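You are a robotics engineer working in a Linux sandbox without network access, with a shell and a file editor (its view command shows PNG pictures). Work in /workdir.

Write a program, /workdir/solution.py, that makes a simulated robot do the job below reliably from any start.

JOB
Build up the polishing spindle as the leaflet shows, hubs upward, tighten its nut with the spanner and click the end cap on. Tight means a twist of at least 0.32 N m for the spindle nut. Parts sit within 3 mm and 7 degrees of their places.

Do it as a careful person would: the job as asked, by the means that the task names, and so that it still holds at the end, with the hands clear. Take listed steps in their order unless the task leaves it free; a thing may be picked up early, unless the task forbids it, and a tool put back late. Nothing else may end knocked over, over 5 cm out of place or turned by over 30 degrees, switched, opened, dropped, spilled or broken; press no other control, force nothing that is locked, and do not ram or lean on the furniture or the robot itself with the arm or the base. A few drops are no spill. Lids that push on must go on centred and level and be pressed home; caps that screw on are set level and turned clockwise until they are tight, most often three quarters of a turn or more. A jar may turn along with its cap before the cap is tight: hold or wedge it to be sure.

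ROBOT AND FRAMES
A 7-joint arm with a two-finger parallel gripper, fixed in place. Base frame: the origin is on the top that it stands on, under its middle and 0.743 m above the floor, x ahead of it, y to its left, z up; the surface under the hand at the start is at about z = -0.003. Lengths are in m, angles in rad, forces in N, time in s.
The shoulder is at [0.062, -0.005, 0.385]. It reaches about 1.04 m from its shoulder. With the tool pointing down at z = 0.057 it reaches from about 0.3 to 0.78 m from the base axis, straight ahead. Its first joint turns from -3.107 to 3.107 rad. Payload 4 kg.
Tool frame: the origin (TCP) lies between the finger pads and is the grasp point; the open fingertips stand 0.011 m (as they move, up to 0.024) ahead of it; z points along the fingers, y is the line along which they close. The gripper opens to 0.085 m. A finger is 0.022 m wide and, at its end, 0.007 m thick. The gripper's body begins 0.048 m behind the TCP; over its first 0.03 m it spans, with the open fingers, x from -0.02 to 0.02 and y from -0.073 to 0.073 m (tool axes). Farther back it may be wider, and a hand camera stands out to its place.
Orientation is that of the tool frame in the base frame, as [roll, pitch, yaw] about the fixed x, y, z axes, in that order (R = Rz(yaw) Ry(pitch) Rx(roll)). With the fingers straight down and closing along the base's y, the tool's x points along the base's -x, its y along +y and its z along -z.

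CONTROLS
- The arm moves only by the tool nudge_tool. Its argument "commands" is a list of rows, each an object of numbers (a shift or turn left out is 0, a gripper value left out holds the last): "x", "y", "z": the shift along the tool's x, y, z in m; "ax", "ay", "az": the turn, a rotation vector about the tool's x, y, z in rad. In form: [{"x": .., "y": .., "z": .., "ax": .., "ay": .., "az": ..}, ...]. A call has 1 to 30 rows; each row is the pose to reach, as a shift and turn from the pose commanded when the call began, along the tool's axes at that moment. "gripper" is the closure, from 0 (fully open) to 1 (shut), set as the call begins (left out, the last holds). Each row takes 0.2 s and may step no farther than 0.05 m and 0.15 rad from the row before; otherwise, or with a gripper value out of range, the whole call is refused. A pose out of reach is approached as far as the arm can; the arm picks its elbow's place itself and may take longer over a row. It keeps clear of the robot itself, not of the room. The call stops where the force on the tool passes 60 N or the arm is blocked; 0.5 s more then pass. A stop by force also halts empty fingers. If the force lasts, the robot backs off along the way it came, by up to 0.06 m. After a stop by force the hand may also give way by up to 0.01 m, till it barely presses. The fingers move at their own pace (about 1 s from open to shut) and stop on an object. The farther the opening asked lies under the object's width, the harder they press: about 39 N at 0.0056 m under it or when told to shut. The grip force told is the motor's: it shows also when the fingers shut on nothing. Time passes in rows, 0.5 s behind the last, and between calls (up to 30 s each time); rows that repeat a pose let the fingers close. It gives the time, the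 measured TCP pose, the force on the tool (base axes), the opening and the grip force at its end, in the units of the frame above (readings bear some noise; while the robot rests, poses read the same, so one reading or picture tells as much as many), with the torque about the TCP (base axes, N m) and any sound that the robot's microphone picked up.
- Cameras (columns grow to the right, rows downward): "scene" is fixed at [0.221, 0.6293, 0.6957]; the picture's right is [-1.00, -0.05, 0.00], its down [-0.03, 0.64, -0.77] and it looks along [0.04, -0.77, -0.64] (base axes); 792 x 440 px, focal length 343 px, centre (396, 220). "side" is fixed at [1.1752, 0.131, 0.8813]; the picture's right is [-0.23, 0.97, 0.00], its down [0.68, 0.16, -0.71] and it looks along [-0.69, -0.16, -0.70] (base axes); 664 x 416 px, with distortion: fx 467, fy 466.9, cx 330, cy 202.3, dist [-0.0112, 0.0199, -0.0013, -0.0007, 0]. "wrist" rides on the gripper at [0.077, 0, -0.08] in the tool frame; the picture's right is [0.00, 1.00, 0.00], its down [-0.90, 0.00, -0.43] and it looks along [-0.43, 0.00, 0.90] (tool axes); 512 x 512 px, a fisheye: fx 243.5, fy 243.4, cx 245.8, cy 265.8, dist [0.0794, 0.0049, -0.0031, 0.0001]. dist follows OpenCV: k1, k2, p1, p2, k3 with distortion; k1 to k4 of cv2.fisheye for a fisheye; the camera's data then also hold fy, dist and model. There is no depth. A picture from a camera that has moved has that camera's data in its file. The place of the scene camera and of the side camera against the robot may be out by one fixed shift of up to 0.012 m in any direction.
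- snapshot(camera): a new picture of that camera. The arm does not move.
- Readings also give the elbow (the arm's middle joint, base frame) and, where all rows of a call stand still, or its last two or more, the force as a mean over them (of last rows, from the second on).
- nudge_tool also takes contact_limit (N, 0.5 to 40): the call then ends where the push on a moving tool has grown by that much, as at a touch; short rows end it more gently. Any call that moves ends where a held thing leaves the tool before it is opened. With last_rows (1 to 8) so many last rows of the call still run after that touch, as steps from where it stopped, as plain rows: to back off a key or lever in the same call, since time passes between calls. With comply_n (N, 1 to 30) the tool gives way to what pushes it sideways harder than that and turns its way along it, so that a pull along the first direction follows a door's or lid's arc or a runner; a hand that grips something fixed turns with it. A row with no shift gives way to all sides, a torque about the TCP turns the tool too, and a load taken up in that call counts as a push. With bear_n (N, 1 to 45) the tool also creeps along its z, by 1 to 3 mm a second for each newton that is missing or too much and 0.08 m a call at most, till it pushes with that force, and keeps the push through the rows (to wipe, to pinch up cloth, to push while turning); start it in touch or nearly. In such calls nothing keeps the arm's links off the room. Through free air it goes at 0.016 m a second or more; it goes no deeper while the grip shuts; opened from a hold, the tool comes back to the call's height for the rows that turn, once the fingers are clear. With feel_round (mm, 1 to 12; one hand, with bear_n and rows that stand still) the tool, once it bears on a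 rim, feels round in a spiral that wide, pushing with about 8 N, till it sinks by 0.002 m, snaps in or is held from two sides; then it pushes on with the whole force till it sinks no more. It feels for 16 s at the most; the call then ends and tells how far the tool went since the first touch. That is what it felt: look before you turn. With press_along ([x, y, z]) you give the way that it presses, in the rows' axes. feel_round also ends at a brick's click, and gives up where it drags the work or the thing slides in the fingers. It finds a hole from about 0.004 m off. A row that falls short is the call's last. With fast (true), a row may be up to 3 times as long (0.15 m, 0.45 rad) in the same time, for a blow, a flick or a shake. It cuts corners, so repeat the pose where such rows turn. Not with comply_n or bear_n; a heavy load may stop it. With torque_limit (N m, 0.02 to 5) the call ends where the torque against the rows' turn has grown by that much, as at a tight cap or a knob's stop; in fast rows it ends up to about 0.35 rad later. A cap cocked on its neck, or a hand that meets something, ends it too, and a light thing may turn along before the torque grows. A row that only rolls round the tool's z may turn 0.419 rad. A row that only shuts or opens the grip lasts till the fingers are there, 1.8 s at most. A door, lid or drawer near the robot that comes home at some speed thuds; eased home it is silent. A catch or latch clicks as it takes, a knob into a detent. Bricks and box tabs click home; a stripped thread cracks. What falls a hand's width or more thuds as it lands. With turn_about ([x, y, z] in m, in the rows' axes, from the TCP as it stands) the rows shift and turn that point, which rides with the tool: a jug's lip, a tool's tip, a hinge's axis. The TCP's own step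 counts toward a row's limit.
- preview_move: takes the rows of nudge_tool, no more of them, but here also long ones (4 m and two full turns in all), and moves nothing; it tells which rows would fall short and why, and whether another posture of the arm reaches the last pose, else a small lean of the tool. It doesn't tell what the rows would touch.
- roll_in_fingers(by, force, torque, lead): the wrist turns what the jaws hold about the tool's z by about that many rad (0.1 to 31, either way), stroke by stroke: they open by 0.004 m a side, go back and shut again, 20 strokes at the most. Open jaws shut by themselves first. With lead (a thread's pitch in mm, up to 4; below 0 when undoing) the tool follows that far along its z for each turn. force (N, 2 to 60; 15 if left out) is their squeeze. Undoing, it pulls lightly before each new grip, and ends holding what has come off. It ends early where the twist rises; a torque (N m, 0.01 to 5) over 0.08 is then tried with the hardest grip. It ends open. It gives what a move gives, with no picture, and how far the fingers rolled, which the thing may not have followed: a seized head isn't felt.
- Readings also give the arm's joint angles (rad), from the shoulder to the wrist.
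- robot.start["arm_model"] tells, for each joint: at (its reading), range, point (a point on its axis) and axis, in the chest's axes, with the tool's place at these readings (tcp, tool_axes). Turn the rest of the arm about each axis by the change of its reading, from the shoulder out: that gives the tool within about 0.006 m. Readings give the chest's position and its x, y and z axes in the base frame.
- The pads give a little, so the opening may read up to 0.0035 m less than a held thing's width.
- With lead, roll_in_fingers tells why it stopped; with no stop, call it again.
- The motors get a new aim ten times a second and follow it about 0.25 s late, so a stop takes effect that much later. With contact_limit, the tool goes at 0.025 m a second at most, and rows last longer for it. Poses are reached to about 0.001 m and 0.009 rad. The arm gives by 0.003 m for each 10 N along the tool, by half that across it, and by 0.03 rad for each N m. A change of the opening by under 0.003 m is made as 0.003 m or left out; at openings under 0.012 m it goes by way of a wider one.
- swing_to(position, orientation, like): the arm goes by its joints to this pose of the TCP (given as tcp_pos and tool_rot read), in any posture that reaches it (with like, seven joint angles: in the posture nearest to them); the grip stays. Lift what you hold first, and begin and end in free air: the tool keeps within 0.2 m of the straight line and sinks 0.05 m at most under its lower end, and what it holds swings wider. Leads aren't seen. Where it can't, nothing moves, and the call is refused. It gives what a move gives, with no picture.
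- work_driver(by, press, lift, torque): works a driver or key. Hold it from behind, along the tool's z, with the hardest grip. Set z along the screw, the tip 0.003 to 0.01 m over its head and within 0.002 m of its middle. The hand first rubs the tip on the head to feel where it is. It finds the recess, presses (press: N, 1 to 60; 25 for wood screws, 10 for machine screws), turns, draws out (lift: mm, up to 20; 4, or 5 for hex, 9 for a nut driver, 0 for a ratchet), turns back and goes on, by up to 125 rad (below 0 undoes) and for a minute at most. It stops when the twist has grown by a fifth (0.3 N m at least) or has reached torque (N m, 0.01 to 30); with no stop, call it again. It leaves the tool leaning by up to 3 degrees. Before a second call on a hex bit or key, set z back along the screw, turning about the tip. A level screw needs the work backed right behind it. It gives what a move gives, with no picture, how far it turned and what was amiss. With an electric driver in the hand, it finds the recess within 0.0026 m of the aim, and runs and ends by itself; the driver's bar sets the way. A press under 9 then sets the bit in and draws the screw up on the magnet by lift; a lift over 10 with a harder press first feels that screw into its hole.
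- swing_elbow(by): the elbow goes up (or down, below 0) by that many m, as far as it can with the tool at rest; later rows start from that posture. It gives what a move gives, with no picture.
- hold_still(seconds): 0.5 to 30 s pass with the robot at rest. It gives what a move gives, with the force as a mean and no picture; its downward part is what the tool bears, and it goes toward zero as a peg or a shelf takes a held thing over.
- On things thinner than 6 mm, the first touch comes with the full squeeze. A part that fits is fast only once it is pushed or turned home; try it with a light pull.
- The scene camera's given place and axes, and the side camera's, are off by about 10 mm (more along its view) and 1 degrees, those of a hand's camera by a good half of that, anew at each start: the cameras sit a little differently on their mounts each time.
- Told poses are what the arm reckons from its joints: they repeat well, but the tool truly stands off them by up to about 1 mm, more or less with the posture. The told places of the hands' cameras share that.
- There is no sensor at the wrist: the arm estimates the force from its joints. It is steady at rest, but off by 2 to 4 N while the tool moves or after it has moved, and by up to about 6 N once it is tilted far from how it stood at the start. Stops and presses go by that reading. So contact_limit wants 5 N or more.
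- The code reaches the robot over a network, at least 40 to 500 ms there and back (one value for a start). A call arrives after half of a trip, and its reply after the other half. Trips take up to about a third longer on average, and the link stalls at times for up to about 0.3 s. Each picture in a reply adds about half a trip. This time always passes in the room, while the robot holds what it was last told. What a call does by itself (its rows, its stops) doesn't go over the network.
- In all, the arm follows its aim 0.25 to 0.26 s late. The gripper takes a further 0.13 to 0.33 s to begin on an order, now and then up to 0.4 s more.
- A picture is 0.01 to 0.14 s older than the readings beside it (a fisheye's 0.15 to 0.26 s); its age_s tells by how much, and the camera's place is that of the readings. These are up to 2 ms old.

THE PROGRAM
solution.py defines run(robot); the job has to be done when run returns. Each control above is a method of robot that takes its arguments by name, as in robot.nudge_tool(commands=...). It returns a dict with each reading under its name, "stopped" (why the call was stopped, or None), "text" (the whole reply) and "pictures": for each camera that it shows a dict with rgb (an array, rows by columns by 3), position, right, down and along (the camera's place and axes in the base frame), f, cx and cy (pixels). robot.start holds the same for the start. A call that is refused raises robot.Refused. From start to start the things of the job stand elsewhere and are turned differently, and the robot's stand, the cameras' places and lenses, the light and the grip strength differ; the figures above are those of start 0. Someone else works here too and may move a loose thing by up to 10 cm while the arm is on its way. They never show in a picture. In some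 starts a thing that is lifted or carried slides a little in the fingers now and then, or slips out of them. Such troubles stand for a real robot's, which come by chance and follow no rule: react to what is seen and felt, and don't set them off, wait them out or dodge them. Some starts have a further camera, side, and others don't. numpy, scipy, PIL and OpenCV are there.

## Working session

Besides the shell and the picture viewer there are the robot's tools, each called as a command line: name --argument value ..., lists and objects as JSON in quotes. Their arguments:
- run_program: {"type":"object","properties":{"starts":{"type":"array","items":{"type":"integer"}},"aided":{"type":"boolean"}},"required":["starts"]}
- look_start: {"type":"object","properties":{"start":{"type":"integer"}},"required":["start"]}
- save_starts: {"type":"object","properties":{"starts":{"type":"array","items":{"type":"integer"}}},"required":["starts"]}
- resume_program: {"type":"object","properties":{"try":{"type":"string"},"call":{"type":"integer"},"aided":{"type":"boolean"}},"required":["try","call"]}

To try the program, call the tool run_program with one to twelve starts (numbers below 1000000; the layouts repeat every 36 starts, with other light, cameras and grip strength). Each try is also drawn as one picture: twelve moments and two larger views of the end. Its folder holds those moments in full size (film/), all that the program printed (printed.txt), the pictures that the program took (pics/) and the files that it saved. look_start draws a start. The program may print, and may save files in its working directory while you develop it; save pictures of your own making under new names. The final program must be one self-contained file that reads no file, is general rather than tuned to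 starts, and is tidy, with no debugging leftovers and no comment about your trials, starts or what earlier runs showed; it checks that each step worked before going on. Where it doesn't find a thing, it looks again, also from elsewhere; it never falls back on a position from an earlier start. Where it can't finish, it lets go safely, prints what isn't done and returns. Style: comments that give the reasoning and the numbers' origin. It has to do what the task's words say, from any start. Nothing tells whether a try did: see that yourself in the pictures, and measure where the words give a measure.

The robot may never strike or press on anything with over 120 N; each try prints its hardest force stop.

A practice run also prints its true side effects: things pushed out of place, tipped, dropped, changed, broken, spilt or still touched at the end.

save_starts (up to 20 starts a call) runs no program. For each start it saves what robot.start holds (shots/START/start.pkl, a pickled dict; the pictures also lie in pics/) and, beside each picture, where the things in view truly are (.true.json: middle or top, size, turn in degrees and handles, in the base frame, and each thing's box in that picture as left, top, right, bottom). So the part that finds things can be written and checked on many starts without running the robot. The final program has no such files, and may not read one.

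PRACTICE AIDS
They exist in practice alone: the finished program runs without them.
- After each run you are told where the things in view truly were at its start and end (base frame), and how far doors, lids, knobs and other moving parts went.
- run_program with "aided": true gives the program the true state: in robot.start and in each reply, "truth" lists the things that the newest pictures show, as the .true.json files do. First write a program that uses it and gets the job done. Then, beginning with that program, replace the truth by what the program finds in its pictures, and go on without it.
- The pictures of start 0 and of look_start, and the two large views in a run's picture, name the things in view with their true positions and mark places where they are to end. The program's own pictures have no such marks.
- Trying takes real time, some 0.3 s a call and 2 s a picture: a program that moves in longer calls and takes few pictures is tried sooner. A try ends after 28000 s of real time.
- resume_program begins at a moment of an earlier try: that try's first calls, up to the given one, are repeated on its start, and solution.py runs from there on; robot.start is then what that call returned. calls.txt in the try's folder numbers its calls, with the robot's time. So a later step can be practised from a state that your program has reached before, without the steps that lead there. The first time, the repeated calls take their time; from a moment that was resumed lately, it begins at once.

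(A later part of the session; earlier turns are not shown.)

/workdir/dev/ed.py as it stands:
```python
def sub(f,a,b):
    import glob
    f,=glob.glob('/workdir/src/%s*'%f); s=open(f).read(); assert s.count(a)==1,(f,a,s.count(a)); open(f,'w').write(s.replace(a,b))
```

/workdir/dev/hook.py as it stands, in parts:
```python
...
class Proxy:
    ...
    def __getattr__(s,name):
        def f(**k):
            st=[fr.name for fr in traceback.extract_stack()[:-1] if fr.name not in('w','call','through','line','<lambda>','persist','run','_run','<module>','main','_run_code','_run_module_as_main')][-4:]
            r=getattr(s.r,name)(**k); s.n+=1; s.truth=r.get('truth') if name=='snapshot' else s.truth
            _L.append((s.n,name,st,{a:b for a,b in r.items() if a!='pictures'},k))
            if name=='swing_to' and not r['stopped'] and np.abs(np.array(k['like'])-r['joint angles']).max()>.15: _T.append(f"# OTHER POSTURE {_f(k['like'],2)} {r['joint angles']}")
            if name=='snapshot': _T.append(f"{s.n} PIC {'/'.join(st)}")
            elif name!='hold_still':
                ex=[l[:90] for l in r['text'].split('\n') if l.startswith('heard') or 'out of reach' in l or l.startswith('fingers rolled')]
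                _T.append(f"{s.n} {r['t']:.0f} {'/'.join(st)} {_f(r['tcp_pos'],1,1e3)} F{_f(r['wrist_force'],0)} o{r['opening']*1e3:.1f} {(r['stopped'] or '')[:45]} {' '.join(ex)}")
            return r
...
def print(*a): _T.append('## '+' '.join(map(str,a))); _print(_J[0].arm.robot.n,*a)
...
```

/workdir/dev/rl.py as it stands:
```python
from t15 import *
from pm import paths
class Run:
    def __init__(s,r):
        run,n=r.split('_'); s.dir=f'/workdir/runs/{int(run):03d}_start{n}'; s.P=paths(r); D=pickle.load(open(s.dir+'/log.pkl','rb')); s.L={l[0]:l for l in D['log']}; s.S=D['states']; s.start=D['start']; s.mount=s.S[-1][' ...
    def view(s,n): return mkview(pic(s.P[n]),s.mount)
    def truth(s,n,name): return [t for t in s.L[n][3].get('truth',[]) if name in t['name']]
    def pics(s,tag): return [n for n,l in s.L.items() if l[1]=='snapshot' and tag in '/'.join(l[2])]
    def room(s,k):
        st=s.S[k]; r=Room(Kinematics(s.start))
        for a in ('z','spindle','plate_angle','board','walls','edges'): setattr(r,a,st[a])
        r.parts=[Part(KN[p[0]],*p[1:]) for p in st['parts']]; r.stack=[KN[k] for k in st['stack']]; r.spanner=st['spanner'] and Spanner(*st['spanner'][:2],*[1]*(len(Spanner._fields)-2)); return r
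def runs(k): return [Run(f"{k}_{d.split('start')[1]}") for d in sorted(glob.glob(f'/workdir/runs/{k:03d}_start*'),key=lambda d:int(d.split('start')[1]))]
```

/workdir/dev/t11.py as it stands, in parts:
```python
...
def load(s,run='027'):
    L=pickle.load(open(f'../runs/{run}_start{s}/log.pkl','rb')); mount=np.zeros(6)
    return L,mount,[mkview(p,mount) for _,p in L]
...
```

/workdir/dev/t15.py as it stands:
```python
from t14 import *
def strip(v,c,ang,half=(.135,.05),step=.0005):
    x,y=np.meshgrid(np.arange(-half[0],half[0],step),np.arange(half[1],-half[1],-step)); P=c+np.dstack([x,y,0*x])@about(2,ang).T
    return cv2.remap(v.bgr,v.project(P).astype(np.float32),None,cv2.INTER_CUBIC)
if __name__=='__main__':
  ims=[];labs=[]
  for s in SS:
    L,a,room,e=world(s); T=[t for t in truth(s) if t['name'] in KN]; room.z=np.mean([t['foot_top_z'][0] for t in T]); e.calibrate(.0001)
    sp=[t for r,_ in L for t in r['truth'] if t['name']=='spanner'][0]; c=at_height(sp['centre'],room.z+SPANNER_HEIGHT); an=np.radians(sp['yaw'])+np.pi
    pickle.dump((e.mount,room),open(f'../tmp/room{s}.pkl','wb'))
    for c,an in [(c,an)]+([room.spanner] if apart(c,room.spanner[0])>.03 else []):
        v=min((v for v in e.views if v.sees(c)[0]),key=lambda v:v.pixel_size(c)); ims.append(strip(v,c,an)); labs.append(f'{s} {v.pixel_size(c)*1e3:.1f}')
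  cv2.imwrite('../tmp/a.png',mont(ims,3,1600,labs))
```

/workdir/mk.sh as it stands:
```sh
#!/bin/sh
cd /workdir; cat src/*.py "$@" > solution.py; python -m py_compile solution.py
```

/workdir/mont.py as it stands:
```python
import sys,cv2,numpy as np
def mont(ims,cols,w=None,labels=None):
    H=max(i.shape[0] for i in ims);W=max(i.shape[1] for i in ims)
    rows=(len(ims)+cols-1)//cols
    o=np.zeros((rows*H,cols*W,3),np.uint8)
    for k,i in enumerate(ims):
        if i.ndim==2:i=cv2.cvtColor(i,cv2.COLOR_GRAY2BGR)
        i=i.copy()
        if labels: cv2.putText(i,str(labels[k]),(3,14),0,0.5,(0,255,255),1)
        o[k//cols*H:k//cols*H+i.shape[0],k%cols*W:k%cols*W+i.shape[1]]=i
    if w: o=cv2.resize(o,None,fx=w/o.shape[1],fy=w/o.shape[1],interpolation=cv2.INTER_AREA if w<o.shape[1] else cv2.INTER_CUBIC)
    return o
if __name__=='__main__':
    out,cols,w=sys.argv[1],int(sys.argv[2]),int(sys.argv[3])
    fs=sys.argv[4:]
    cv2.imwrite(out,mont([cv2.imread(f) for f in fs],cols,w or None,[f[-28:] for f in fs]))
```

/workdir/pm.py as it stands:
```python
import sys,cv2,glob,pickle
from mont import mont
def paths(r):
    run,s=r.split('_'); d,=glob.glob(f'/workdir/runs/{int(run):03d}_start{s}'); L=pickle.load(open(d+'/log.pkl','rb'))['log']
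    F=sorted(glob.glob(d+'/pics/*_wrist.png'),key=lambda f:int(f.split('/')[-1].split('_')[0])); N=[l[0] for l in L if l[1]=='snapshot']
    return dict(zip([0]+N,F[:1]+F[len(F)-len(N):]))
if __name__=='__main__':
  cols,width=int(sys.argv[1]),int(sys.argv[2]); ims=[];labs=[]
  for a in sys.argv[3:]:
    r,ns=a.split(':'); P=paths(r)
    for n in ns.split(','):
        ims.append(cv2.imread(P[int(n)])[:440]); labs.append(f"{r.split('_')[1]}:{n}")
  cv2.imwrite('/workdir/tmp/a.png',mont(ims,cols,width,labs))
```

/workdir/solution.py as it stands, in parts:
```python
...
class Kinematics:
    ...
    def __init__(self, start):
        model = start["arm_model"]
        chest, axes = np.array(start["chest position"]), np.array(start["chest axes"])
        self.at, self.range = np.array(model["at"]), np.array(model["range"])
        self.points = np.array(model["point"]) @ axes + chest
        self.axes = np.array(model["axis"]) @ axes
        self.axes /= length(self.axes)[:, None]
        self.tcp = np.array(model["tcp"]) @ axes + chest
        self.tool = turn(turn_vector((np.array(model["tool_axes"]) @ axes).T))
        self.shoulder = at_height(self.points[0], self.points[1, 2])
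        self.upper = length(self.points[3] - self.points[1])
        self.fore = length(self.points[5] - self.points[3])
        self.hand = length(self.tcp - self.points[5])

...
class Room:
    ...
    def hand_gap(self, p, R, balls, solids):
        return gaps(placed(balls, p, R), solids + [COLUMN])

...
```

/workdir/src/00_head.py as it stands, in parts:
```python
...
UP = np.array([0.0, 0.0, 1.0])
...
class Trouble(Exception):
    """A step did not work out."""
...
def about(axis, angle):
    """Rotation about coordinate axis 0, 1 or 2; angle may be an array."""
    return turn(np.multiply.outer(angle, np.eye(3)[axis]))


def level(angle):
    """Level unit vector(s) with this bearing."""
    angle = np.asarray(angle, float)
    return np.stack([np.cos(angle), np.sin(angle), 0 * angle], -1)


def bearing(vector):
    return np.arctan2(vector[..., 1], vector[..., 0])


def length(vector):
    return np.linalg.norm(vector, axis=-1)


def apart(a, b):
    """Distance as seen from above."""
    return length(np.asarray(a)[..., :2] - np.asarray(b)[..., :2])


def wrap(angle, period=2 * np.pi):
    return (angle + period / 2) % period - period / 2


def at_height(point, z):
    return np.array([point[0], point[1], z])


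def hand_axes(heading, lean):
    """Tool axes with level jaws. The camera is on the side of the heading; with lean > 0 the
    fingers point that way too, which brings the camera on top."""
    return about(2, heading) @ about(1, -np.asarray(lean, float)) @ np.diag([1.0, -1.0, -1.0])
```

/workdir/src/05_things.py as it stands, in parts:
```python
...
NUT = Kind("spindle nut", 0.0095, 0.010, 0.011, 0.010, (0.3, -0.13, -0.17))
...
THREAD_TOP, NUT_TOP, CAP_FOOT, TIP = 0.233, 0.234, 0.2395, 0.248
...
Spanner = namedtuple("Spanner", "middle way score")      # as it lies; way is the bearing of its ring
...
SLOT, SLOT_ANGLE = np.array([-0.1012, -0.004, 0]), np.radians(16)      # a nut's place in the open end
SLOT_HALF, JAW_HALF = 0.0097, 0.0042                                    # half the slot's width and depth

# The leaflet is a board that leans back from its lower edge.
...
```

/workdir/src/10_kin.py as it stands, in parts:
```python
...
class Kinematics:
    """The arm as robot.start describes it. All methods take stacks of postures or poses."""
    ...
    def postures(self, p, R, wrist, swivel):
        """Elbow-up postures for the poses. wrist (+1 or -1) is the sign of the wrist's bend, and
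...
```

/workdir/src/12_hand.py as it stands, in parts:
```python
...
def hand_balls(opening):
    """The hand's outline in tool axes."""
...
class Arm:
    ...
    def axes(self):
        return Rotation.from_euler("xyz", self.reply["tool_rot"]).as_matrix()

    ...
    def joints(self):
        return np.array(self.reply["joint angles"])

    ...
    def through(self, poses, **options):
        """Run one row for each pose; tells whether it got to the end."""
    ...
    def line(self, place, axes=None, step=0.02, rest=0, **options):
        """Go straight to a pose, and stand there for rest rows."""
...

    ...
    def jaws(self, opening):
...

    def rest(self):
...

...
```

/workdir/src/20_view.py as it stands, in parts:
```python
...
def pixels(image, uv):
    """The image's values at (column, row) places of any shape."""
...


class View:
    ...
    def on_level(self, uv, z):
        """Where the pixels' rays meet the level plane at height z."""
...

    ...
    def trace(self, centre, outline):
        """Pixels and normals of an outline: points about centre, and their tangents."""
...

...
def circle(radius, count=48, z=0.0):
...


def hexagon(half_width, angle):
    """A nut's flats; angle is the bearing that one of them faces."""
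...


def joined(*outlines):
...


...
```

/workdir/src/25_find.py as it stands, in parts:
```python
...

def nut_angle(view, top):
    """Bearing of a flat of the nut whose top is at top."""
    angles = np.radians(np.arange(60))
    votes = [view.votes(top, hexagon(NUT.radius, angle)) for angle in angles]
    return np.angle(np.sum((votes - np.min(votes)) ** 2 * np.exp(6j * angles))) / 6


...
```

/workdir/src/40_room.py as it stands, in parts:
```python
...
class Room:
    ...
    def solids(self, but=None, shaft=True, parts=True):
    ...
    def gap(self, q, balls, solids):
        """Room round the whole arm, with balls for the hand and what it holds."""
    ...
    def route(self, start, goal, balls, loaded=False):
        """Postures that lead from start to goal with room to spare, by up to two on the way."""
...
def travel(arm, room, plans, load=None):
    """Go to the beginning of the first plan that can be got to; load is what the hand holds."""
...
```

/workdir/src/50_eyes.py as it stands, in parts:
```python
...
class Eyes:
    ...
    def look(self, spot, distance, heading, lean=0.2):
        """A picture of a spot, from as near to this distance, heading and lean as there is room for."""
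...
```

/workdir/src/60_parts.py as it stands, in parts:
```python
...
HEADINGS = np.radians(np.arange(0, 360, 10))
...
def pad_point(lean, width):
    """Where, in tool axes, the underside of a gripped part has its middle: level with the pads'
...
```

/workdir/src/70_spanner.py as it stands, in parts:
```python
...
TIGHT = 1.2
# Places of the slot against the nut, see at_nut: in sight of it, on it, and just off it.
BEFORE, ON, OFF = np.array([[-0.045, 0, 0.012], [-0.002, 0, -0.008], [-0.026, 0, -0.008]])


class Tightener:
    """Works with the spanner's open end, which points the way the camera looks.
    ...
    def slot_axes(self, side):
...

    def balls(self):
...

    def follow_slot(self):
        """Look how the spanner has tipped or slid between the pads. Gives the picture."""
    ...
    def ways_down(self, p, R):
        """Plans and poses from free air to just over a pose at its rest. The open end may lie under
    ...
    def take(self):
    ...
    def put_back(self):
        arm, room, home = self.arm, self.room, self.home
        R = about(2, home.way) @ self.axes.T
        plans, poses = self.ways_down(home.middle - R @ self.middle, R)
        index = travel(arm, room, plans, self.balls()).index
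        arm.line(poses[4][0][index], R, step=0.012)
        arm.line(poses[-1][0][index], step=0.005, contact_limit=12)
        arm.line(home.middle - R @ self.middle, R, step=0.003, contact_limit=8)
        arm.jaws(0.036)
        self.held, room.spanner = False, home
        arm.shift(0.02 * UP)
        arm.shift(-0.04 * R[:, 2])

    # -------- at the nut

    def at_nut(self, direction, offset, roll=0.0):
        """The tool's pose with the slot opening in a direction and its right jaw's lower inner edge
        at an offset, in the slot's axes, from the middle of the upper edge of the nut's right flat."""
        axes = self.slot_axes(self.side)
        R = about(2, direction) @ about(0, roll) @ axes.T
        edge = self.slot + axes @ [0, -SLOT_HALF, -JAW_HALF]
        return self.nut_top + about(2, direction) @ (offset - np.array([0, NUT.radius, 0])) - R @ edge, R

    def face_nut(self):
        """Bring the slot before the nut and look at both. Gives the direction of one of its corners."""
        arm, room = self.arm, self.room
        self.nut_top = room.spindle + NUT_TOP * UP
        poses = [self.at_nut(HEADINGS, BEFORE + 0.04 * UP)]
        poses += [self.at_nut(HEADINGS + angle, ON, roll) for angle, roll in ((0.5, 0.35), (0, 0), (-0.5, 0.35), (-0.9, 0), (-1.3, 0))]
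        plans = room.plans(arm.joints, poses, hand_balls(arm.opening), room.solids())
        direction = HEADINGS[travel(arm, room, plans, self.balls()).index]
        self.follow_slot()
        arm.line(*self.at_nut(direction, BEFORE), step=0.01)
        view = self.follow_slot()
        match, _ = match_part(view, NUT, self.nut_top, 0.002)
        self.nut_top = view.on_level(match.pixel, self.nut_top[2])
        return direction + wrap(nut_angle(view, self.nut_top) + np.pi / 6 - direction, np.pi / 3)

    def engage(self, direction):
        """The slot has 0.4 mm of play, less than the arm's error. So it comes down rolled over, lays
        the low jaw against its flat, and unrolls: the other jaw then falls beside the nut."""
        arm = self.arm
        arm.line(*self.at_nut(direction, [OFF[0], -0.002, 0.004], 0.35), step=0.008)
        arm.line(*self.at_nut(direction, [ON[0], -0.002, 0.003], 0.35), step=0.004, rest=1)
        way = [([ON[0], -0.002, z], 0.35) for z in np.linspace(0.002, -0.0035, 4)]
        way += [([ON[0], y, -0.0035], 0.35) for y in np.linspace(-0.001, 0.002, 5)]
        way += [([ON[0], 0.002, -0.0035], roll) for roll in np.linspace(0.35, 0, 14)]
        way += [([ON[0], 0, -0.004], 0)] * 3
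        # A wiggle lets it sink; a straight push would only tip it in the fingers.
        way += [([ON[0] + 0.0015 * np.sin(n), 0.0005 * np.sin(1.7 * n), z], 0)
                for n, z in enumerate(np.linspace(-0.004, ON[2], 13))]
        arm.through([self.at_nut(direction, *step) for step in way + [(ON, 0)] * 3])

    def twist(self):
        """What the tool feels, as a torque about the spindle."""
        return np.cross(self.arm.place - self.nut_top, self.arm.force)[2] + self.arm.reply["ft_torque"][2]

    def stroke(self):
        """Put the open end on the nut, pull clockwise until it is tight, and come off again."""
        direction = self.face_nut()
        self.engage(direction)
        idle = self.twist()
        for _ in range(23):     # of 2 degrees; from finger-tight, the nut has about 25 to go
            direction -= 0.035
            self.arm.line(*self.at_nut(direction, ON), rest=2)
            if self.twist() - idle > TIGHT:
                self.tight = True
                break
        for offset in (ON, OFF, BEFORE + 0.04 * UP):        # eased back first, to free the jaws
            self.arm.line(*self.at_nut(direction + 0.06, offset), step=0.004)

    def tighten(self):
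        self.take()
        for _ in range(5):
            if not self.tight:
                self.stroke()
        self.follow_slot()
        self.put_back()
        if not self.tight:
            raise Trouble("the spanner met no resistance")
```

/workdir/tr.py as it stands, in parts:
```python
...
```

View /workdir/tmp/a.png

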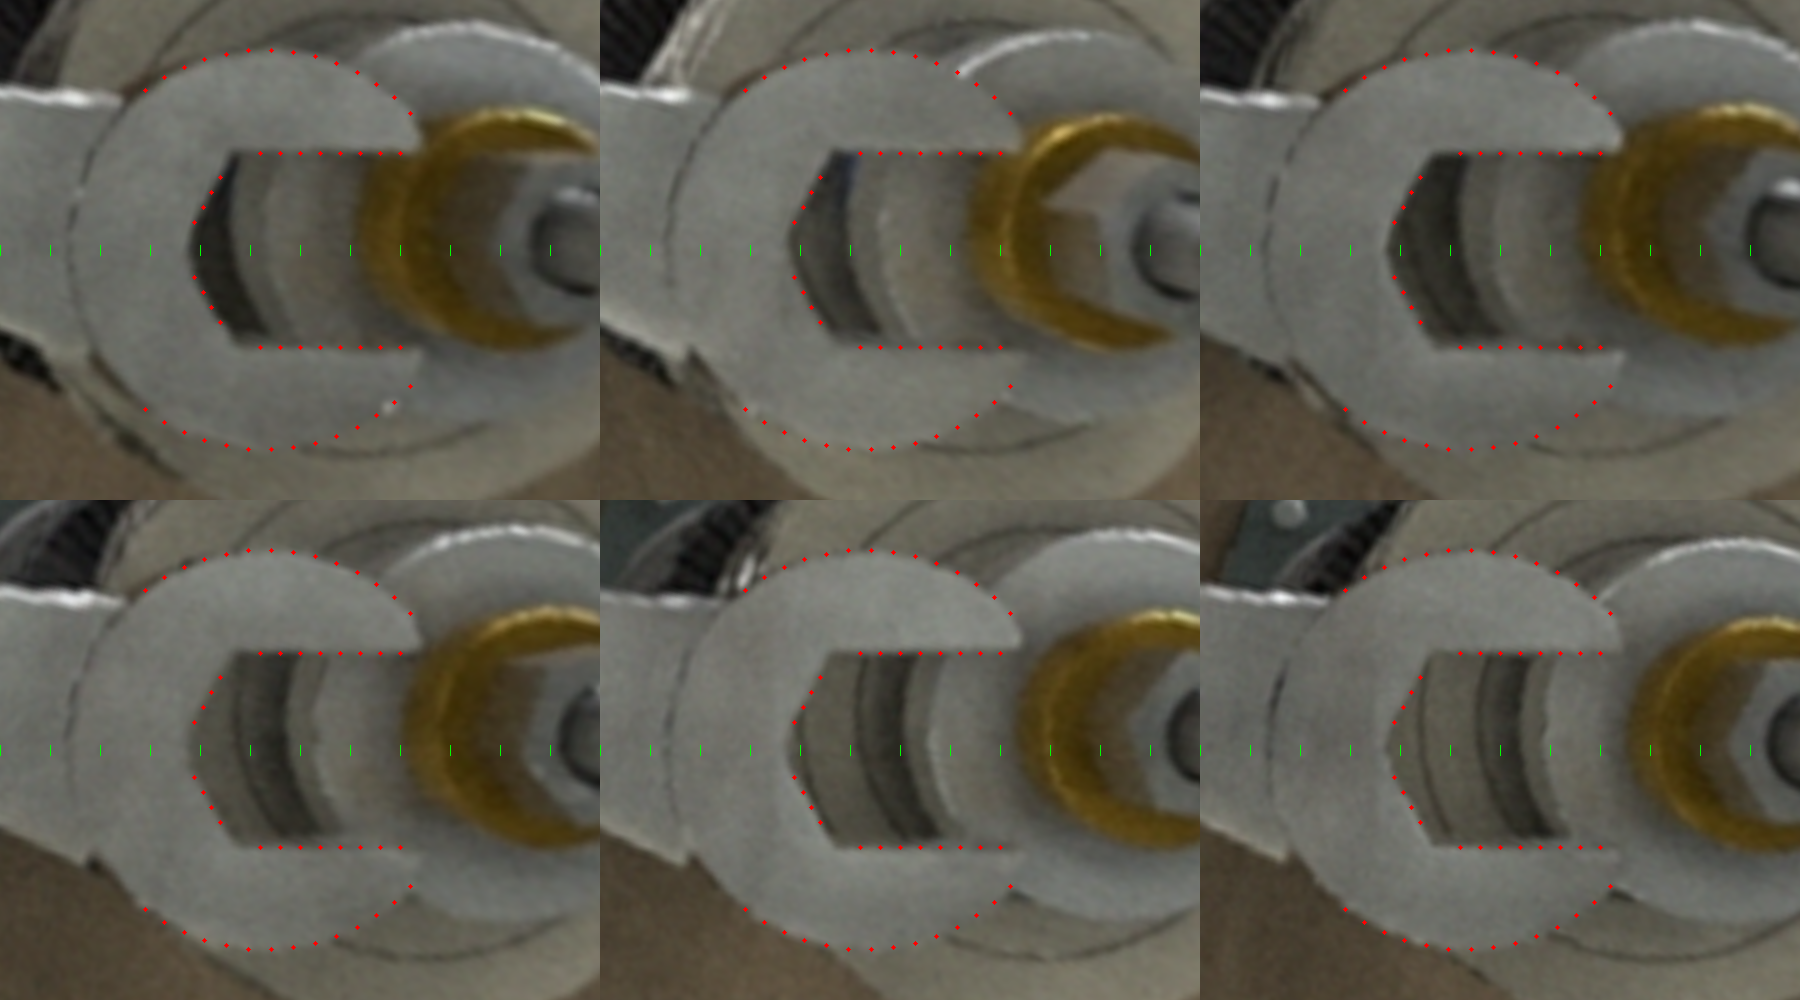

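```bash
cd /workdir; python tr.py 32_11 86 99 | head -20; grep -A3 "^9[1-4] " runs/032_start11/trace.txt | cut -c1-150 | head -8;  cd dev; cat > t44.py <<'E'
from rl import *
r=Run('32_11'); room=r.room(0); kin=room.kin
class A: pass
def setup(n,lying):
    L=r.L[n][3]; p=np.array(L['tcp_pos']); R=Rotation.from_euler('xyz',L['tool_rot']).as_matrix()
    a=A(); t=Tightener(a,room,None); t.side=1; t.axes=R.T@about(2,lying.way); t.slot=(lying.middle-p)@R+t.axes@SLOT; return t
home=Spanner(np.array([0.0712, 0.2346, 0.0106]),1.697,1)
t=setup(18,home); B=np.vstack([hand_balls(.018),t.balls()])
for n in (94,95,96):
    a,b=[np.array(r.L[k][3]['joint angles']) for k in(n,n+1)]; print(a,b); print(room.gap(np.linspace(a,b,15),B,room.solids()).round(3)); print(r.L[n+1][3]['text'][:200].split('t:')[0])
t=setup(120,Spanner(np.array([0.0702, 0.2429, 0.0106]),1.70,1)); t.arm.joints=np.array(r.L[303][3]['joint angles'] if 'joint angles' in r.L[303][3] else r.L[302][3]['joint angles'])
R=about(2,home.way)@t.axes.T; pl,poses=t.ways_down(home.middle-R@t.middle,R); print(t.arm.joints)
B=np.vstack([hand_balls(.018),t.balls()]); print(room.gap(t.arm.joints[None],B,room.solids()))
for p in pl[:8]: print(p, room.route(t.arm.joints,p.posture,B,True) is not None)
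E
python t44.py
```

```text
86 1078 tighten/stroke [364.8 308.1 245.6] F[2 1 -2] o18.0  out of reach, approached as far as the arm can: row 1 (row 1: the arm would meet the robot
twists 0.08 0.09 0.08 0.08 0.06 0.07
# OTHER POSTURE [1.55 0.66 0.71 2.04 1.70 -0.01 -2.71] [1.45, 0.623, 0.555, 2.03, 1.576, 0.091, -2.55]
95 1087 swing/swing_toward [432.4 421.8 230.4] F[2 3 1] o18.0
96 1090 swing/swing_toward [391.1 388.1 273.3] F[2 0 -2] o18.0
97 1092 swing/swing_toward [322.2 349.3 305.1] F[1 0 -3] o18.0
99 PIC follow_slot/picture
## Trying to tighten the nut and put the spanner back: the spanner has shifted in the fingers.
91 1082 tighten/stroke [364.8 308.1 245.6] F[2 1 -2] o18.0  out of reach, approached as far as the arm can: row 1 (row 1: the arm would meet the robot
# twist (np.float64(0.07), 0.13)
92 1082 tighten/stroke [364.8 308.1 245.6] F[2 1 -2] o18.0  out of reach, approached as far as the arm can: row 1 (row 1: the arm would meet the robot
93 1083 tighten/stroke [364.8 308.1 245.6] F[2 1 -2] o18.0  out of reach, approached as far as the arm can: row 1 (row 1: the arm would meet the robot
94 1084 tighten/stroke [364.8 308.1 245.6] F[2 1 -2] o18.0  out of reach, approached as far as the arm can: row 1 (row 1: the arm would meet the robot
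# OTHER POSTURE [1.55 0.66 0.71 2.04 1.70 -0.01 -2.71] [1.45, 0.623, 0.555, 2.03, 1.576, 0.091, -2.55]
95 1087 face_nut/travel/swing/swing_toward [432.4 421.8 230.4] F[2 3 1] o18.0  
96 1090 face_nut/travel/swing/swing_toward [391.1 388.1 273.3] F[2 0 -2] o18.0  
[ 1.951  0.775  1.415  2.154  2.194 -0.62  -3.06 ] [ 1.45   0.623  0.555  2.03   1.576  0.091 -2.55 ]
[-0.024 -0.024 -0.022 -0.015 -0.017 -0.01   0.     0.009  0.016  0.023  0.026  0.029  0.032  0.035  0.037]

[ 1.45   0.623  0.555  2.03   1.576  0.091 -2.55 ] [ 1.026  0.503 -0.216  1.888  1.019  0.796 -2.197]
[0.037 0.039 0.04  0.041 0.042 0.043 0.043 0.042 0.041 0.04  0.038 0.035 0.033 0.031 0.023]

[ 1.026  0.503 -0.216  1.888  1.019  0.796 -2.197] [ 0.836  0.447 -0.559  1.827  0.784  1.105 -2.051]
[0.023 0.02  0.018 0.014 0.011 0.009 0.008 0.007 0.008 0.01  0.013 0.017 0.021 0.026 0.032]

[ 0.384  0.295  0.059  1.885 -0.241  0.838  1.068]
[0.0242]
Plan(index=np.int64(25), posture=array([ 0.8698,  0.6922, -0.5932,  2.0028, -2.5989, -1.1311, -0.1255]), gap=np.float64(0.009818293154239655), cost=np.float64(3.748355869299254)) True
Plan(index=np.int64(26), posture=array([ 0.9682,  0.7695, -0.5941,  1.8186, -2.6281, -1.2365, -0.1418]), gap=np.float64(0.009818293154239655), cost=np.float64(3.7588147775197145)) True
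Plan(index=np.int64(28), posture=array([ 1.229 ,  0.8454, -0.5948,  1.6379, -2.7272, -1.319 , -0.2863]), gap=np.float64(0.009818293154239655), cost=np.float64(4.081611685769849)) True
Plan(index=np.int64(37), posture=array([ 0.7814,  0.7106, -0.5935,  1.959 , -2.5488, -1.1613, -0.0539]), gap=np.float64(0.009818293154239655), cost=np.float64(4.133797768169627)) True
Plan(index=np.int64(38), posture=array([ 0.9219,  0.8116, -0.5945,  1.7188, -2.591 , -1.2974, -0.0781]), gap=np.float64(0.009818293154239655), cost=np.float64(4.1485306611391035)) True
Plan(index=np.int64(39), posture=array([ 1.0905,  0.8834, -0.5951,  1.5472, -2.6455, -1.387 , -0.1528]), gap=np.float64(0.009818293154239655), cost=np.float64(4.16610876628544)) True
Plan(index=np.int64(37), posture=array([ 1.187 ,  0.6152,  0.0006,  1.9739, -2.8615, -1.0128,  0.3078]), gap=np.float64(0.009818293154239655), cost=np.float64(4.284773939033146)) True
Plan(index=np.int64(41), posture=array([ 1.3983,  0.8881, -0.5948,  1.5365,  0.3538,  1.3535,  2.7499]), gap=np.float64(0.009818293154239655), cost=np.float64(4.331111462494164)) True
```

```bash
cd /workdir; ls runs/032_start11 runs/032_start11/pics | head -20; grep -n "def pic" -A6 dev/*.py | head -20; cat > dev/replay.py <<'E'
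# replay(run) -> module namespace and a robot that serves the logged replies
import sys,pickle,json,cv2,os,numpy as np
sys.path.insert(0,'/workdir')
from pm import paths
class End(BaseException): pass
class Rob:
    class Refused(Exception): pass
    def __init__(s,r,stop):
        run,n=r.split('_'); s.dir=f'/workdir/runs/{int(run):03d}_start{n}'; D=pickle.load(open(s.dir+'/log.pkl','rb')); s.L=D['log']; s.P=paths(r); s.i=0; s.stop=stop
        s.start=dict(D['start'],pictures=s.pic(0))
    def pic(s,n):
        d=json.load(open(s.P[n][:-4]+'.json')); d['rgb']=cv2.imread(s.P[n])[...,::-1].copy(); return {'wrist':d}
    def __getattr__(s,name):
        def f(**k):
            if s.i>=min(len(s.L),s.stop): raise End()
            n,nm,st,r,kk=s.L[s.i]
            if name=='swing_to' and (nm!=name or np.abs(np.array(k['position'])-kk['position']).max()>.003): raise s.Refused('replay')
            if nm!=name: print('diverged at',n,nm,name); raise End()
            s.i+=1; return dict(r,pictures=s.pic(n)) if name=='snapshot' else r
        return f
def replay(r,stop=10**9,prog=None,patch=None):
    rob=Rob(r,stop); G={'__name__':'sol'}; exec(compile(open(prog or rob.dir+'/solution.py').read(),'sol','exec'),G)
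    if patch: patch(G)
    try: G['_run'](G['Proxy'](rob))
    except End: pass
    return G,G['_J'][0]
E
./mk.sh dev/hook.py dev/_res.py; cd dev; cat > t45.py <<'E'
from replay import *
G,job=replay('32_11',303,'/workdir/solution.py'); globals().update(G); t=job.tightener; room=job.room; home=t.home
R=about(2,home.way)@t.axes.T; print(t.axes,t.middle,R); pl,poses=t.ways_down(home.middle-R@t.middle,R); B=np.vstack([hand_balls(.018),t.balls()]); print(room.gap(t.arm.joints[None],B,room.solids()),len(pl))
print([room.hand_gap(p[25:26],R[25:26],B,room.solids()) for p,R in poses])
for p in pl[:6]: print(p, room.route(t.arm.joints,p.posture,B,True) is not None)
E
python t45.py
```

```text
runs/032_start11:
calls.txt
film
film.png
log.pkl
pics
printed.txt
solution.py
trace.txt

runs/032_start11/pics:
443_wrist.json
443_wrist.png
445_wrist.json
445_wrist.png
451_wrist.json
451_wrist.png
471_wrist.json
471_wrist.png
481_wrist.json
dev/e4.py:21:def pick(a,room,part,leans,heads=np.radians(np.arange(0,360,10))):
dev/e4.py-22-    k=part.kind; w=2*k.radius-.002; wo=w+.018
dev/e4.py-23-    H,Ln=[x.ravel() for x in np.meshgrid(heads,leans)]
dev/e4.py-24-    R=hand_axes(H,Ln); floor=part.place+UP*((k.rim_height if k in WHEELS else 0)+.001)
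dev/e4.py-25-    g=grip_point(Ln,w); p=floor-np.einsum('nij,nj->ni',R,g)
dev/e4.py-26-    hover=p+.03*UP-.03*R[:,:,2]
dev/e4.py-27-    i,ch=room.postures(hover,R,[p]); S=room.solids(part)
--
dev/lib.py:6:def pic(path):
dev/lib.py-7-    d=json.load(open(path[:-4]+'.json')); d['rgb']=cv2.imread(path)[...,::-1].copy(); return d
dev/lib.py-8-def mkview(p,mount):
dev/lib.py-9-    v=View(p,mount); v.bgr=np.ascontiguousarray(p['rgb'][...,::-1]); return v
dev/lib.py-10-def ortho(v,c,half,step,z=None):
dev/lib.py-11-    uv=v.project(grid(c,half,step,c[2] if z is None else z)).astype(np.float32)
dev/lib.py-12-    return cv2.remap(v.bgr,uv,None,cv2.INTER_CUBIC)
--
dev/rl.py:8:    def pics(s,tag): return [n for n,l in s.L.items() if l[1]=='snapshot' and tag in '/'.join(l[2])]
dev/rl.py-9-    def room(s,k):
dev/rl.py-10-        st=s.S[k]; r=Room(Kinematics(s.start))
dev/rl.py-11-        for a in ('z','spindle','plate_angle','board','walls','edges'): setattr(r,a,st[a])
99 Trying to tighten the nut and put the spanner back: the spanner has shifted in the fingers.
303 Trying to tighten the nut and put the spanner back: there is no clear way for the arm.
303 Trying to tighten the nut and put the spanner back: there is no clear way for the arm.
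303 Trying to tighten the nut and put the spanner back: there is no clear way for the arm.
303 Trying to tighten the nut and put the spanner back: there is no clear way for the arm.
303 Trying to tighten the nut and put the spanner back: there is no clear way for the arm.
303 Trying to tighten the nut and put the spanner back: there is no clear way for the arm.
303 [[-0.975  -0.0126  0.2217]
 [-0.0107  0.9999  0.0095]
 [-0.2218  0.0069 -0.9751]] [-0.0089 -0.0002  0.0177] [[ 0.1355 -0.9905  0.0212]
 [-0.9656 -0.1368 -0.2209]
 [ 0.2217  0.0095 -0.9751]]
303 [0.0323] 0
303 [array([0.07]), array([0.0518]), array([0.0403]), array([0.0192]), array([0.0065]), array([0.0007]), array([0.0007]), array([0.0007])]
```

```bash
cd /workdir/dev; cat > e2.py <<'E'
from ed import sub
import re
sub('05','''SLOT_HALF, JAW_HALF = 0.0097, 0.0042                                    # half the slot's width and depth
''','''SLOT_HALF, JAW_HALF = 0.0099, 0.0042                                    # half the slot's width and depth
JAW_TIP = np.array([0.012, -SLOT_HALF, 0])                              # the right jaw's, from that place
''')
sub('25','''def nut_angle(view, top):
    """Bearing of a flat of the nut whose top is at top."""
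    angles = np.radians(np.arange(60))
    votes = [view.votes(top, hexagon(NUT.radius, angle)) for angle in angles]
    return np.angle(np.sum((votes - np.min(votes)) ** 2 * np.exp(6j * angles))) / 6
''','''def match_seated_nut(view, top):
    """The best match of the nut on the spindle, seen aslant, and the bearing of one of its flats."""
    toward = view.place - top

    def outline(angle):
        points, tangents = joined(hexagon(NUT.radius, angle), circle(0.006, 18))
        shown = points @ toward > -0.75 * length(points) * length(toward[:2])      # the tip hides the rest
        foot, along = hexagon(NUT.radius, angle)
        near = np.cross(along, UP) @ toward > 0.15 * length(toward)
        return joined((points[shown], tangents[shown]), (foot[near] - NUT.height * UP, along[near]))

    angles = np.radians(np.arange(0, 60, 2))
    matches = [view.match(top, outline(angle), 0.002) for angle in angles]
    shares = np.array([match.share for match in matches])
    return max(matches, key=quality), np.angle(np.sum((shares - shares.min()) ** 4 * np.exp(6j * angles))) / 6
''')
f='/workdir/src/70_spanner.py'; s=open(f).read()
s=s[:s.index('    # -------- at the nut')]+'''    # -------- at the nut

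    def at_nut(self, direction, offset, skew=0.0):
        """The tool's pose with the slot opening in a direction, at an offset (in its own axes) from
        the nut, and then turned by skew about the tip of its right jaw."""
        axes = self.slot_axes(self.side)
        R = about(2, direction + skew) @ axes.T
        # The jaws pass 2 mm over the washer.
        tip = self.nut_top - 0.0035 * UP + about(2, direction) @ (offset + JAW_TIP)
        return tip - R @ (self.slot + axes @ JAW_TIP), R

    def face_nut(self):
        """Bring the slot before the nut and look at both. Gives the direction of one of its corners."""
        arm, room = self.arm, self.room
        self.nut_top = room.spindle + NUT_TOP * UP
        poses = [self.at_nut(HEADINGS, CLEAR)] + [self.at_nut(HEADINGS + angle, ON) for angle in (0.45, 0.9, 0.3, -0.3, -0.8, -1.3)]
        plans = room.plans(arm.joints, poses, hand_balls(arm.opening), room.solids())
        direction = HEADINGS[travel(arm, room, plans, self.balls()).index]
        self.follow_slot()
        arm.line(*self.at_nut(direction, BEFORE), step=0.01)
        view = self.follow_slot()
        match, flat = match_seated_nut(view, self.nut_top)
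        self.nut_top = view.on_level(match.pixel, self.nut_top[2])
        return direction + wrap(flat + np.pi / 6 - direction, np.pi / 3)

    def engage(self, direction):
        """The slot has less play than the arm has error. So it comes in askew, lays the leading
        jaw's tip against its flat and swings straight, which takes the other jaw past its corner."""
        arm = self.arm
        mouth = -0.015      # the tip is then 2.5 mm past the nut's corner
        arm.line(*self.at_nut(direction, OFF, 0.35), step=0.008)
        way = [([x, -0.003, 0], 0.35) for x in np.linspace(OFF[0], mouth, 6)]
        way += [([mouth, y, 0], 0.35) for y in np.linspace(-0.002, 0.002, 5)]
        way += [([mouth, 0.002, 0], skew) for skew in np.linspace(0.35, 0, 10)]
        way += [([mouth + 0.002, 0.001, 0], 0)] * 2
        # A wiggle lets it slide home though the nut's angle is known only to 2 degrees.
        way += [([x, 0, 0], 0.06 * np.sin(n)) for n, x in enumerate(np.linspace(mouth + 0.002, ON[0], 20))]
        return arm.through([self.at_nut(direction, *step) for step in way], contact_limit=14)

    def twist(self):
        """What the tool feels, as a torque about the spindle."""
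        return np.cross(self.arm.place - self.nut_top, self.arm.force)[2] + self.arm.reply["ft_torque"][2]

    def stroke(self):
        """Put the open end on the nut, pull clockwise until it is tight, and come off again."""
        arm = self.arm
        start = direction = self.face_nut()
        going = self.engage(direction)
        idle = self.twist()
        while going and not self.tight and start - direction < 0.7:     # from finger-tight it takes 0.5 rad
            direction -= 0.035 if self.twist() - idle < TIGHT / 2 else 0.015
            going = arm.line(*self.at_nut(direction, ON), rest=2)
            self.tight = self.twist() - idle > TIGHT
        # Eased back first, to free the jaws.
        direction = bearing(arm.axes @ self.slot_axes(self.side)[:, 0]) + 0.03
        if direction < start:
            arm.line(*self.at_nut(direction, ON), rest=1)
        for offset in (OFF, CLEAR):
            arm.line(*self.at_nut(direction, offset), step=0.005)

    def tighten(self):
        self.take()
        for _ in range(6):
            if not self.tight:
                self.stroke()
        self.follow_slot()
        self.put_back()
        if not self.tight:
            raise Trouble("the spanner met no resistance")
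'''
open(f,'w').write(s)
sub('70','''# Places of the slot against the nut, see at_nut: in sight of it, on it, and just off it.
BEFORE, ON, OFF = np.array([[-0.045, 0, 0.012], [-0.002, 0, -0.008], [-0.026, 0, -0.008]])
''','''# Places of the slot against the nut: clear of the tip, in sight of the nut, just off it, and on it.
CLEAR, BEFORE, OFF, ON = np.array([[-0.05, 0, 0.06], [-0.045, 0, 0.012], [-0.028, 0, 0], [-0.002, 0, 0]])
''')
sub('70','''        plans, poses = self.ways_down(home.middle - R @ self.middle, R)
        index = travel(arm, room, plans, self.balls()).index
''','''        for give in (0, 0.01, 0.02):      # its rest bears it as well a little toward the ring
            p = home.middle + give * level(home.way) - R @ self.middle
            plans, poses = self.ways_down(p, R)
            if plans:
                break
        index = travel(arm, room, plans, self.balls()).index
''')
sub('70','''        arm.line(home.middle - R @ self.middle, R, step=0.003, contact_limit=8)
''','''        arm.line(p, R, step=0.003, contact_limit=8)
''')
E
python e2.py; grep -n "nut_angle\|votes" ../src/*; cd ..; ./mk.sh dev/hook.py dev/_res.py
```

```text
../src/20_view.py:104:    def votes(self, centre, outline, shifts=np.zeros((1, 2))):
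../src/20_view.py:118:        shift = shifts[self.votes(centre, outline, shifts).argmax()]
```

resume_program --try "030_start11" --call 397 --aided true

```text
start 11: the program ran to its end; ended at 1064 s after 82 calls; force stops 0; side effects: none; picture: runs/034_start11/film.png
truly, at the start (base frame, m): shaft collar middle [0.618, 0.48, 0.002], turned 44.0 degrees; flange middle [0.605, 0.344, 0.001], turned 18.0 degrees; felt wheel middle [0.785, 0.386, 0.01], turned 73.0 degrees; flange middle [0.337, 0.368, 0.001], turned -132.0 degrees; spacer middle [0.528, 0.434, 0.005], turned 111.0 degrees; flange middle [0.417, 0.406, 0.001], turned 113.0 degrees; brush wheel middle [0.653, 0.203, 0.01], turned 86.0 degrees; flange middle [0.385, 0.156, 0.001], turned -4.0 degrees; spacer middle [0.141, 0.188, 0.005], turned -97.0 degrees; flange middle [0.824, 0.239, 0.001], turned -115.0 degrees; mop wheel middle [0.265, 0.207, 0.01], turned -172.0 degrees; flange middle [0.431, 0.494, 0.001], turned -164.0 degrees; thrust washer middle [0.472, 0.173, 0.0], turned 153.0 degrees; spindle nut middle [0.226, 0.367, 0.001], turned 170.0 degrees; end cap middle [0.359, 0.466, 0.006], turned -28.0 degrees
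truly, at the end (base frame, m): flange middle [0.473, 0.323, 0.08], turned 24.0 degrees; felt wheel middle [0.473, 0.323, 0.061], turned 43.0 degrees; flange middle [0.473, 0.323, 0.143], turned 118.0 degrees; brush wheel middle [0.473, 0.323, 0.125], turned 105.0 degrees; flange middle [0.474, 0.323, 0.207], turned -15.0 degrees; mop wheel middle [0.474, 0.323, 0.189], turned 129.0 degrees; thrust washer middle [0.474, 0.323, 0.216], turned 170.0 degrees; spindle nut middle [0.473, 0.323, 0.225], turned -180.0 degrees; end cap middle [0.359, 0.466, 0.006], turned -28.0 degrees
64 left 0
```

```bash
cd /workdir; python tr.py 34_11 18 140 nut
```

```text
18 974 take/jaws [70.4 243.9 28.6] F[-1 0 -2] o18.0
19 976 tighten/take [70.4 243.9 48.9] F[-1 -0 -4] o18.0
20 979 tighten/take [69.7 403.4 48.9] F[-2 -1 -4] o18.0
21 982 tighten/take [70.3 403.3 189.3] F[-0 1 -3] o18.0
22 987 swing/swing_toward [361.0 296.3 309.9] F[1 0 -1] o18.0
23 989 swing/swing_toward [446.4 166.3 305.7] F[0 2 -0] o18.0
25 PIC follow_slot/picture [[[0.473, 0.323, 0.225], [0.22, 0.23], 0, -158.0]]
# follow_slot slot[-106.8 -4.1 0.0] side 1 pitch 0.4 yaw 73.5 true yaw 75.0 tilt 1 dc[0.9 -2.0 0.9] ft[-5.1 6.9]
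26 992 stroke/face_nut [446.8 168.6 257.6] F[2 1 -0] o18.0
28 PIC follow_slot/picture [[[0.473, 0.323, 0.225], [0.22, 0.23], 0, -158.0]]
# follow_slot slot[-107.2 -4.1 0.0] side 1 pitch 1.0 yaw 74.1 true yaw 75.0 tilt 2 dc[1.0 -1.7 0.6] ft[-5.4 6.6]
# face_nut 22.9 22.0 [-1.1 -1.0 234.0]
29 996 stroke/engage [545.5 197.1 244.2] F[0 0 -1] o18.0
30 1003 stroke/engage [494.0 201.5 245.1] F[2 0 -1] o18.0
31 1007 stroke/engage [494.2 209.5 244.3] F[1 0 -0] o18.0
twists 0.34 0.34 0.39 0.39 0.48 0.48 0.47 0.47 0.4 0.4 0.68 0.68 0.53 0.53 0.3 0.3 0.6 0.6 0.63 0.63 0.67 0.67 0.65 0.65 0.88 0.88 0.85 0.85 1.98
50 PIC follow_slot/picture [[[0.473, 0.323, 0.225], [0.22, 0.23], 0, -180.0]]
# follow_slot slot[-107.1 -4.1 0.0] side 1 pitch 1.5 yaw 71.0 true yaw 73.0 tilt 1 dc[1.5 -1.8 0.9] ft[-6.0 8.0]
51 1033 swing/swing_toward [622.4 242.3 394.6] F[1 0 -1] o18.0
52 1035 swing/swing_toward [645.4 255.7 426.5] F[2 1 -1] o18.0
53 1039 swing/swing_toward [473.7 295.1 380.5] F[0 1 -2] o18.0
54 1042 swing/swing_toward [172.9 306.7 188.7] F[-0 -0 -4] o18.0
55 1045 tighten/put_back [174.1 306.6 48.6] F[0 0 -3] o18.0
56 1051 tighten/put_back [70.0 247.3 49.2] F[-0 0 -3] o18.0
57 1053 tighten/put_back [70.2 246.9 29.2] F[-0 1 -2] o18.0
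58 1055 put_back/jaws [70.5 246.7 29.0] F[-0 1 -1] o35.7
59 1056 put_back/shift [70.6 246.2 48.7] F[-0 0 -2] o35.7
60 1056 put_back/shift [67.7 266.7 83.1] F[-1 0 -2] o35.7
# persist ('tighten the nut and put the spanner back', True, 60)
61 1058 look/jaws [67.3 266.9 83.1] F[-1 -0 -2] o85.3
62 1062 swing/swing_toward [522.9 199.0 451.4] F[0 0 -0] o85.3
64 PIC look/picture [[[0.473, 0.323, 0.225], [0.22, 0.23], 0, -180.0]]
## left 0
```

```bash
cd /workdir/dev; python - <<'E'
from ed import sub
sub('70','''            direction -= 0.035 if self.twist() - idle < TIGHT / 2 else 0.015
''','''            direction -= 0.02
''')
E
../mk.sh; grep -n "def truth" -A8 *.py | head -24; cat > t46.py <<'E'
from rl import *
for s in list(range(36))+[39,75]:
    try: st=pickle.load(open(f'../shots/{s}/start.pkl','rb'))
    except Exception as e: print(s,'no'); continue
    T=[t for t in truth(s) if t['name']=='spanner']
    if not T: print(s,'unseen'); continue
    t=T[0]; kin=Kinematics(st); c=np.array(t['centre']); way=np.radians(t['yaw'])+np.pi
    leans=np.array([0,0.3,0.5,0.7,0.85,0.95,-.3,-.6,-.9]); R=hand_axes(way+np.pi+0*leans,leans); p=c-0.008*UP-np.einsum("nij,nj->ni",R,pad_point(leans,.018))
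    ok=np.any([kin.postures(p,R,w,sw)[1] for w in(1,-1) for sw in(0,.6,-.6)],0)
    print(s,c,t['yaw'],'r %.2f rel %.0f'%(apart(c,kin.shoulder),np.degrees(wrap(way+np.pi-bearing(c-kin.shoulder)))),ok*1)
E
python t46.py
```

```text
rl.py:7:    def truth(s,n,name): return [t for t in s.L[n][3].get('truth',[]) if name in t['name']]
rl.py-8-    def pics(s,tag): return [n for n,l in s.L.items() if l[1]=='snapshot' and tag in '/'.join(l[2])]
rl.py-9-    def room(s,k):
rl.py-10-        st=s.S[k]; r=Room(Kinematics(s.start))
rl.py-11-        for a in ('z','spindle','plate_angle','board','walls','edges'): setattr(r,a,st[a])
rl.py-12-        r.parts=[Part(KN[p[0]],*p[1:]) for p in st['parts']]; r.stack=[KN[k] for k in st['stack']]; r.spanner=st['spanner'] and Spanner(*st['spanner'][:2],*[1]*(len(Spanner._fields)-2)); return r
rl.py-13-def runs(k): return [Run(f"{k}_{d.split('start')[1]}") for d in sorted(glob.glob(f'/workdir/runs/{k:03d}_start*'),key=lambda d:int(d.split('start')[1]))]
--
t6.py:4:def truth(s):
t6.py-5-    T=[]
t6.py-6-    for f in glob.glob(f'../shots/{s}/pics/*.true.json'):
t6.py-7-        for t in json.load(open(f))['things']:
t6.py-8-            if all(u['name']!=t['name'] or apart(u['centre'],t['centre'])>.003 for u in T): T.append(t)
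t6.py-9-    return T
t6.py-10-STARTS=list(range(36))+[36,39,45,50,72,75,81,999999]
t6.py-11-if __name__=='__main__':
t6.py-12-  st=collections.defaultdict(list); t0=time.time(); miss=collections.Counter()
0 unseen
1 unseen
2 unseen
3 unseen
4 unseen
5 unseen
6 unseen
7 unseen
8 unseen
9 unseen
10 unseen
11 unseen
12 unseen
13 unseen
14 unseen
15 unseen
16 unseen
17 unseen
18 unseen
19 unseen
20 unseen
21 unseen
22 unseen
23 unseen
24 unseen
25 unseen
26 unseen
27 unseen
28 unseen
29 unseen
30 unseen
31 unseen
32 unseen
33 unseen
34 unseen
35 unseen
39 unseen
75 unseen
```

```bash
cd /workdir/dev; python - <<'E'
from ed import sub
sub('80','''        try:
            self.eyes.look(self.room.bench_middle, 0.55, bearing(self.arm.axes[:, 0]))
''','''        arm, room = self.arm, self.room
        try:
            if self.fitter.held or self.tightener.held:     # no way to its place: lower it where it is
                arm.line(at_height(arm.aim, room.z), contact_limit=8)
            self.eyes.look(room.bench_middle, 0.55, bearing(arm.axes[:, 0]))
''')
sub('20','''    def votes(self, centre, outline, shifts=np.zeros((1, 2))):
        """How well an outline, shifted by so many pixels, lies on edges."""
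        uv, normal = self.trace(centre, outline)
        edge = self.edge(uv + shifts[:, None], normal)
        return (edge / (edge + 0.12)).mean(1).squeeze()

''','')
sub('20','''        shift = shifts[self.votes(centre, outline, shifts).argmax()]
''','''        shift = shifts[vote(self.edge(uv + shifts[:, None], normal)).mean(1).argmax()]
''')
sub('20','''class View:
''','''def vote(edge):
    """An edge's strength on a scale from 0 to 1, so that a few glints do not outweigh the rest."""
    return edge / (edge + 0.12)


class View:
''')
sub('25','''    slope = np.hypot(length(view.slope_u), length(view.slope_v))
    edges = pixels(slope / (slope + 0.12), uv)
''','''    edges = pixels(vote(np.hypot(length(view.slope_u), length(view.slope_v))), uv)
''')
sub('25','''(edge / (edge + 0.12)).mean(1) *''','''vote(edge).mean(1) *''')
E
cd ..; ./mk.sh dev/hook.py; cat > sm.py <<'E'
# sm.py run : short summary of each try from logs
import sys,glob,pickle,re,numpy as np
for k in sys.argv[1:]:
  for d in sorted(glob.glob(f'/workdir/runs/{int(k):03d}_start*'),key=lambda d:int(d.split('start')[1])):
    T=open(d+'/trace.txt').read(); D=pickle.load(open(d+'/log.pkl','rb'))
    sp=[t for l in D['log'] if l[1]=='snapshot' for t in l[3].get('truth',[]) if t['name']=='spanner']
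    s=''
    if sp:
        c=np.array(sp[0]['centre']); rel=(sp[0]['yaw']-np.degrees(np.arctan2(c[1],c[0]-.06))+180)%360-180
        s=f"sp r{np.hypot(c[0]-.06,c[1]):.2f} rel{rel:.0f} end d{np.linalg.norm(c-sp[-1]['centre'])*1e3:.0f} a{(sp[-1]['yaw']-sp[0]['yaw']+180)%360-180:.0f}"
    print(d.split('/')[-1],s,'nut',re.findall(r'# face_nut (\S+ \S+)',T),'reach',T.count('out of reach'),'other',T.count('OTHER'),'heard',re.findall(r'heard: (\w+)',T),'maxF',max(round(float(np.linalg.norm(l[3].get('wrist_force',[0])))) for l in D['log']))
E
```

```text
(no output)
```

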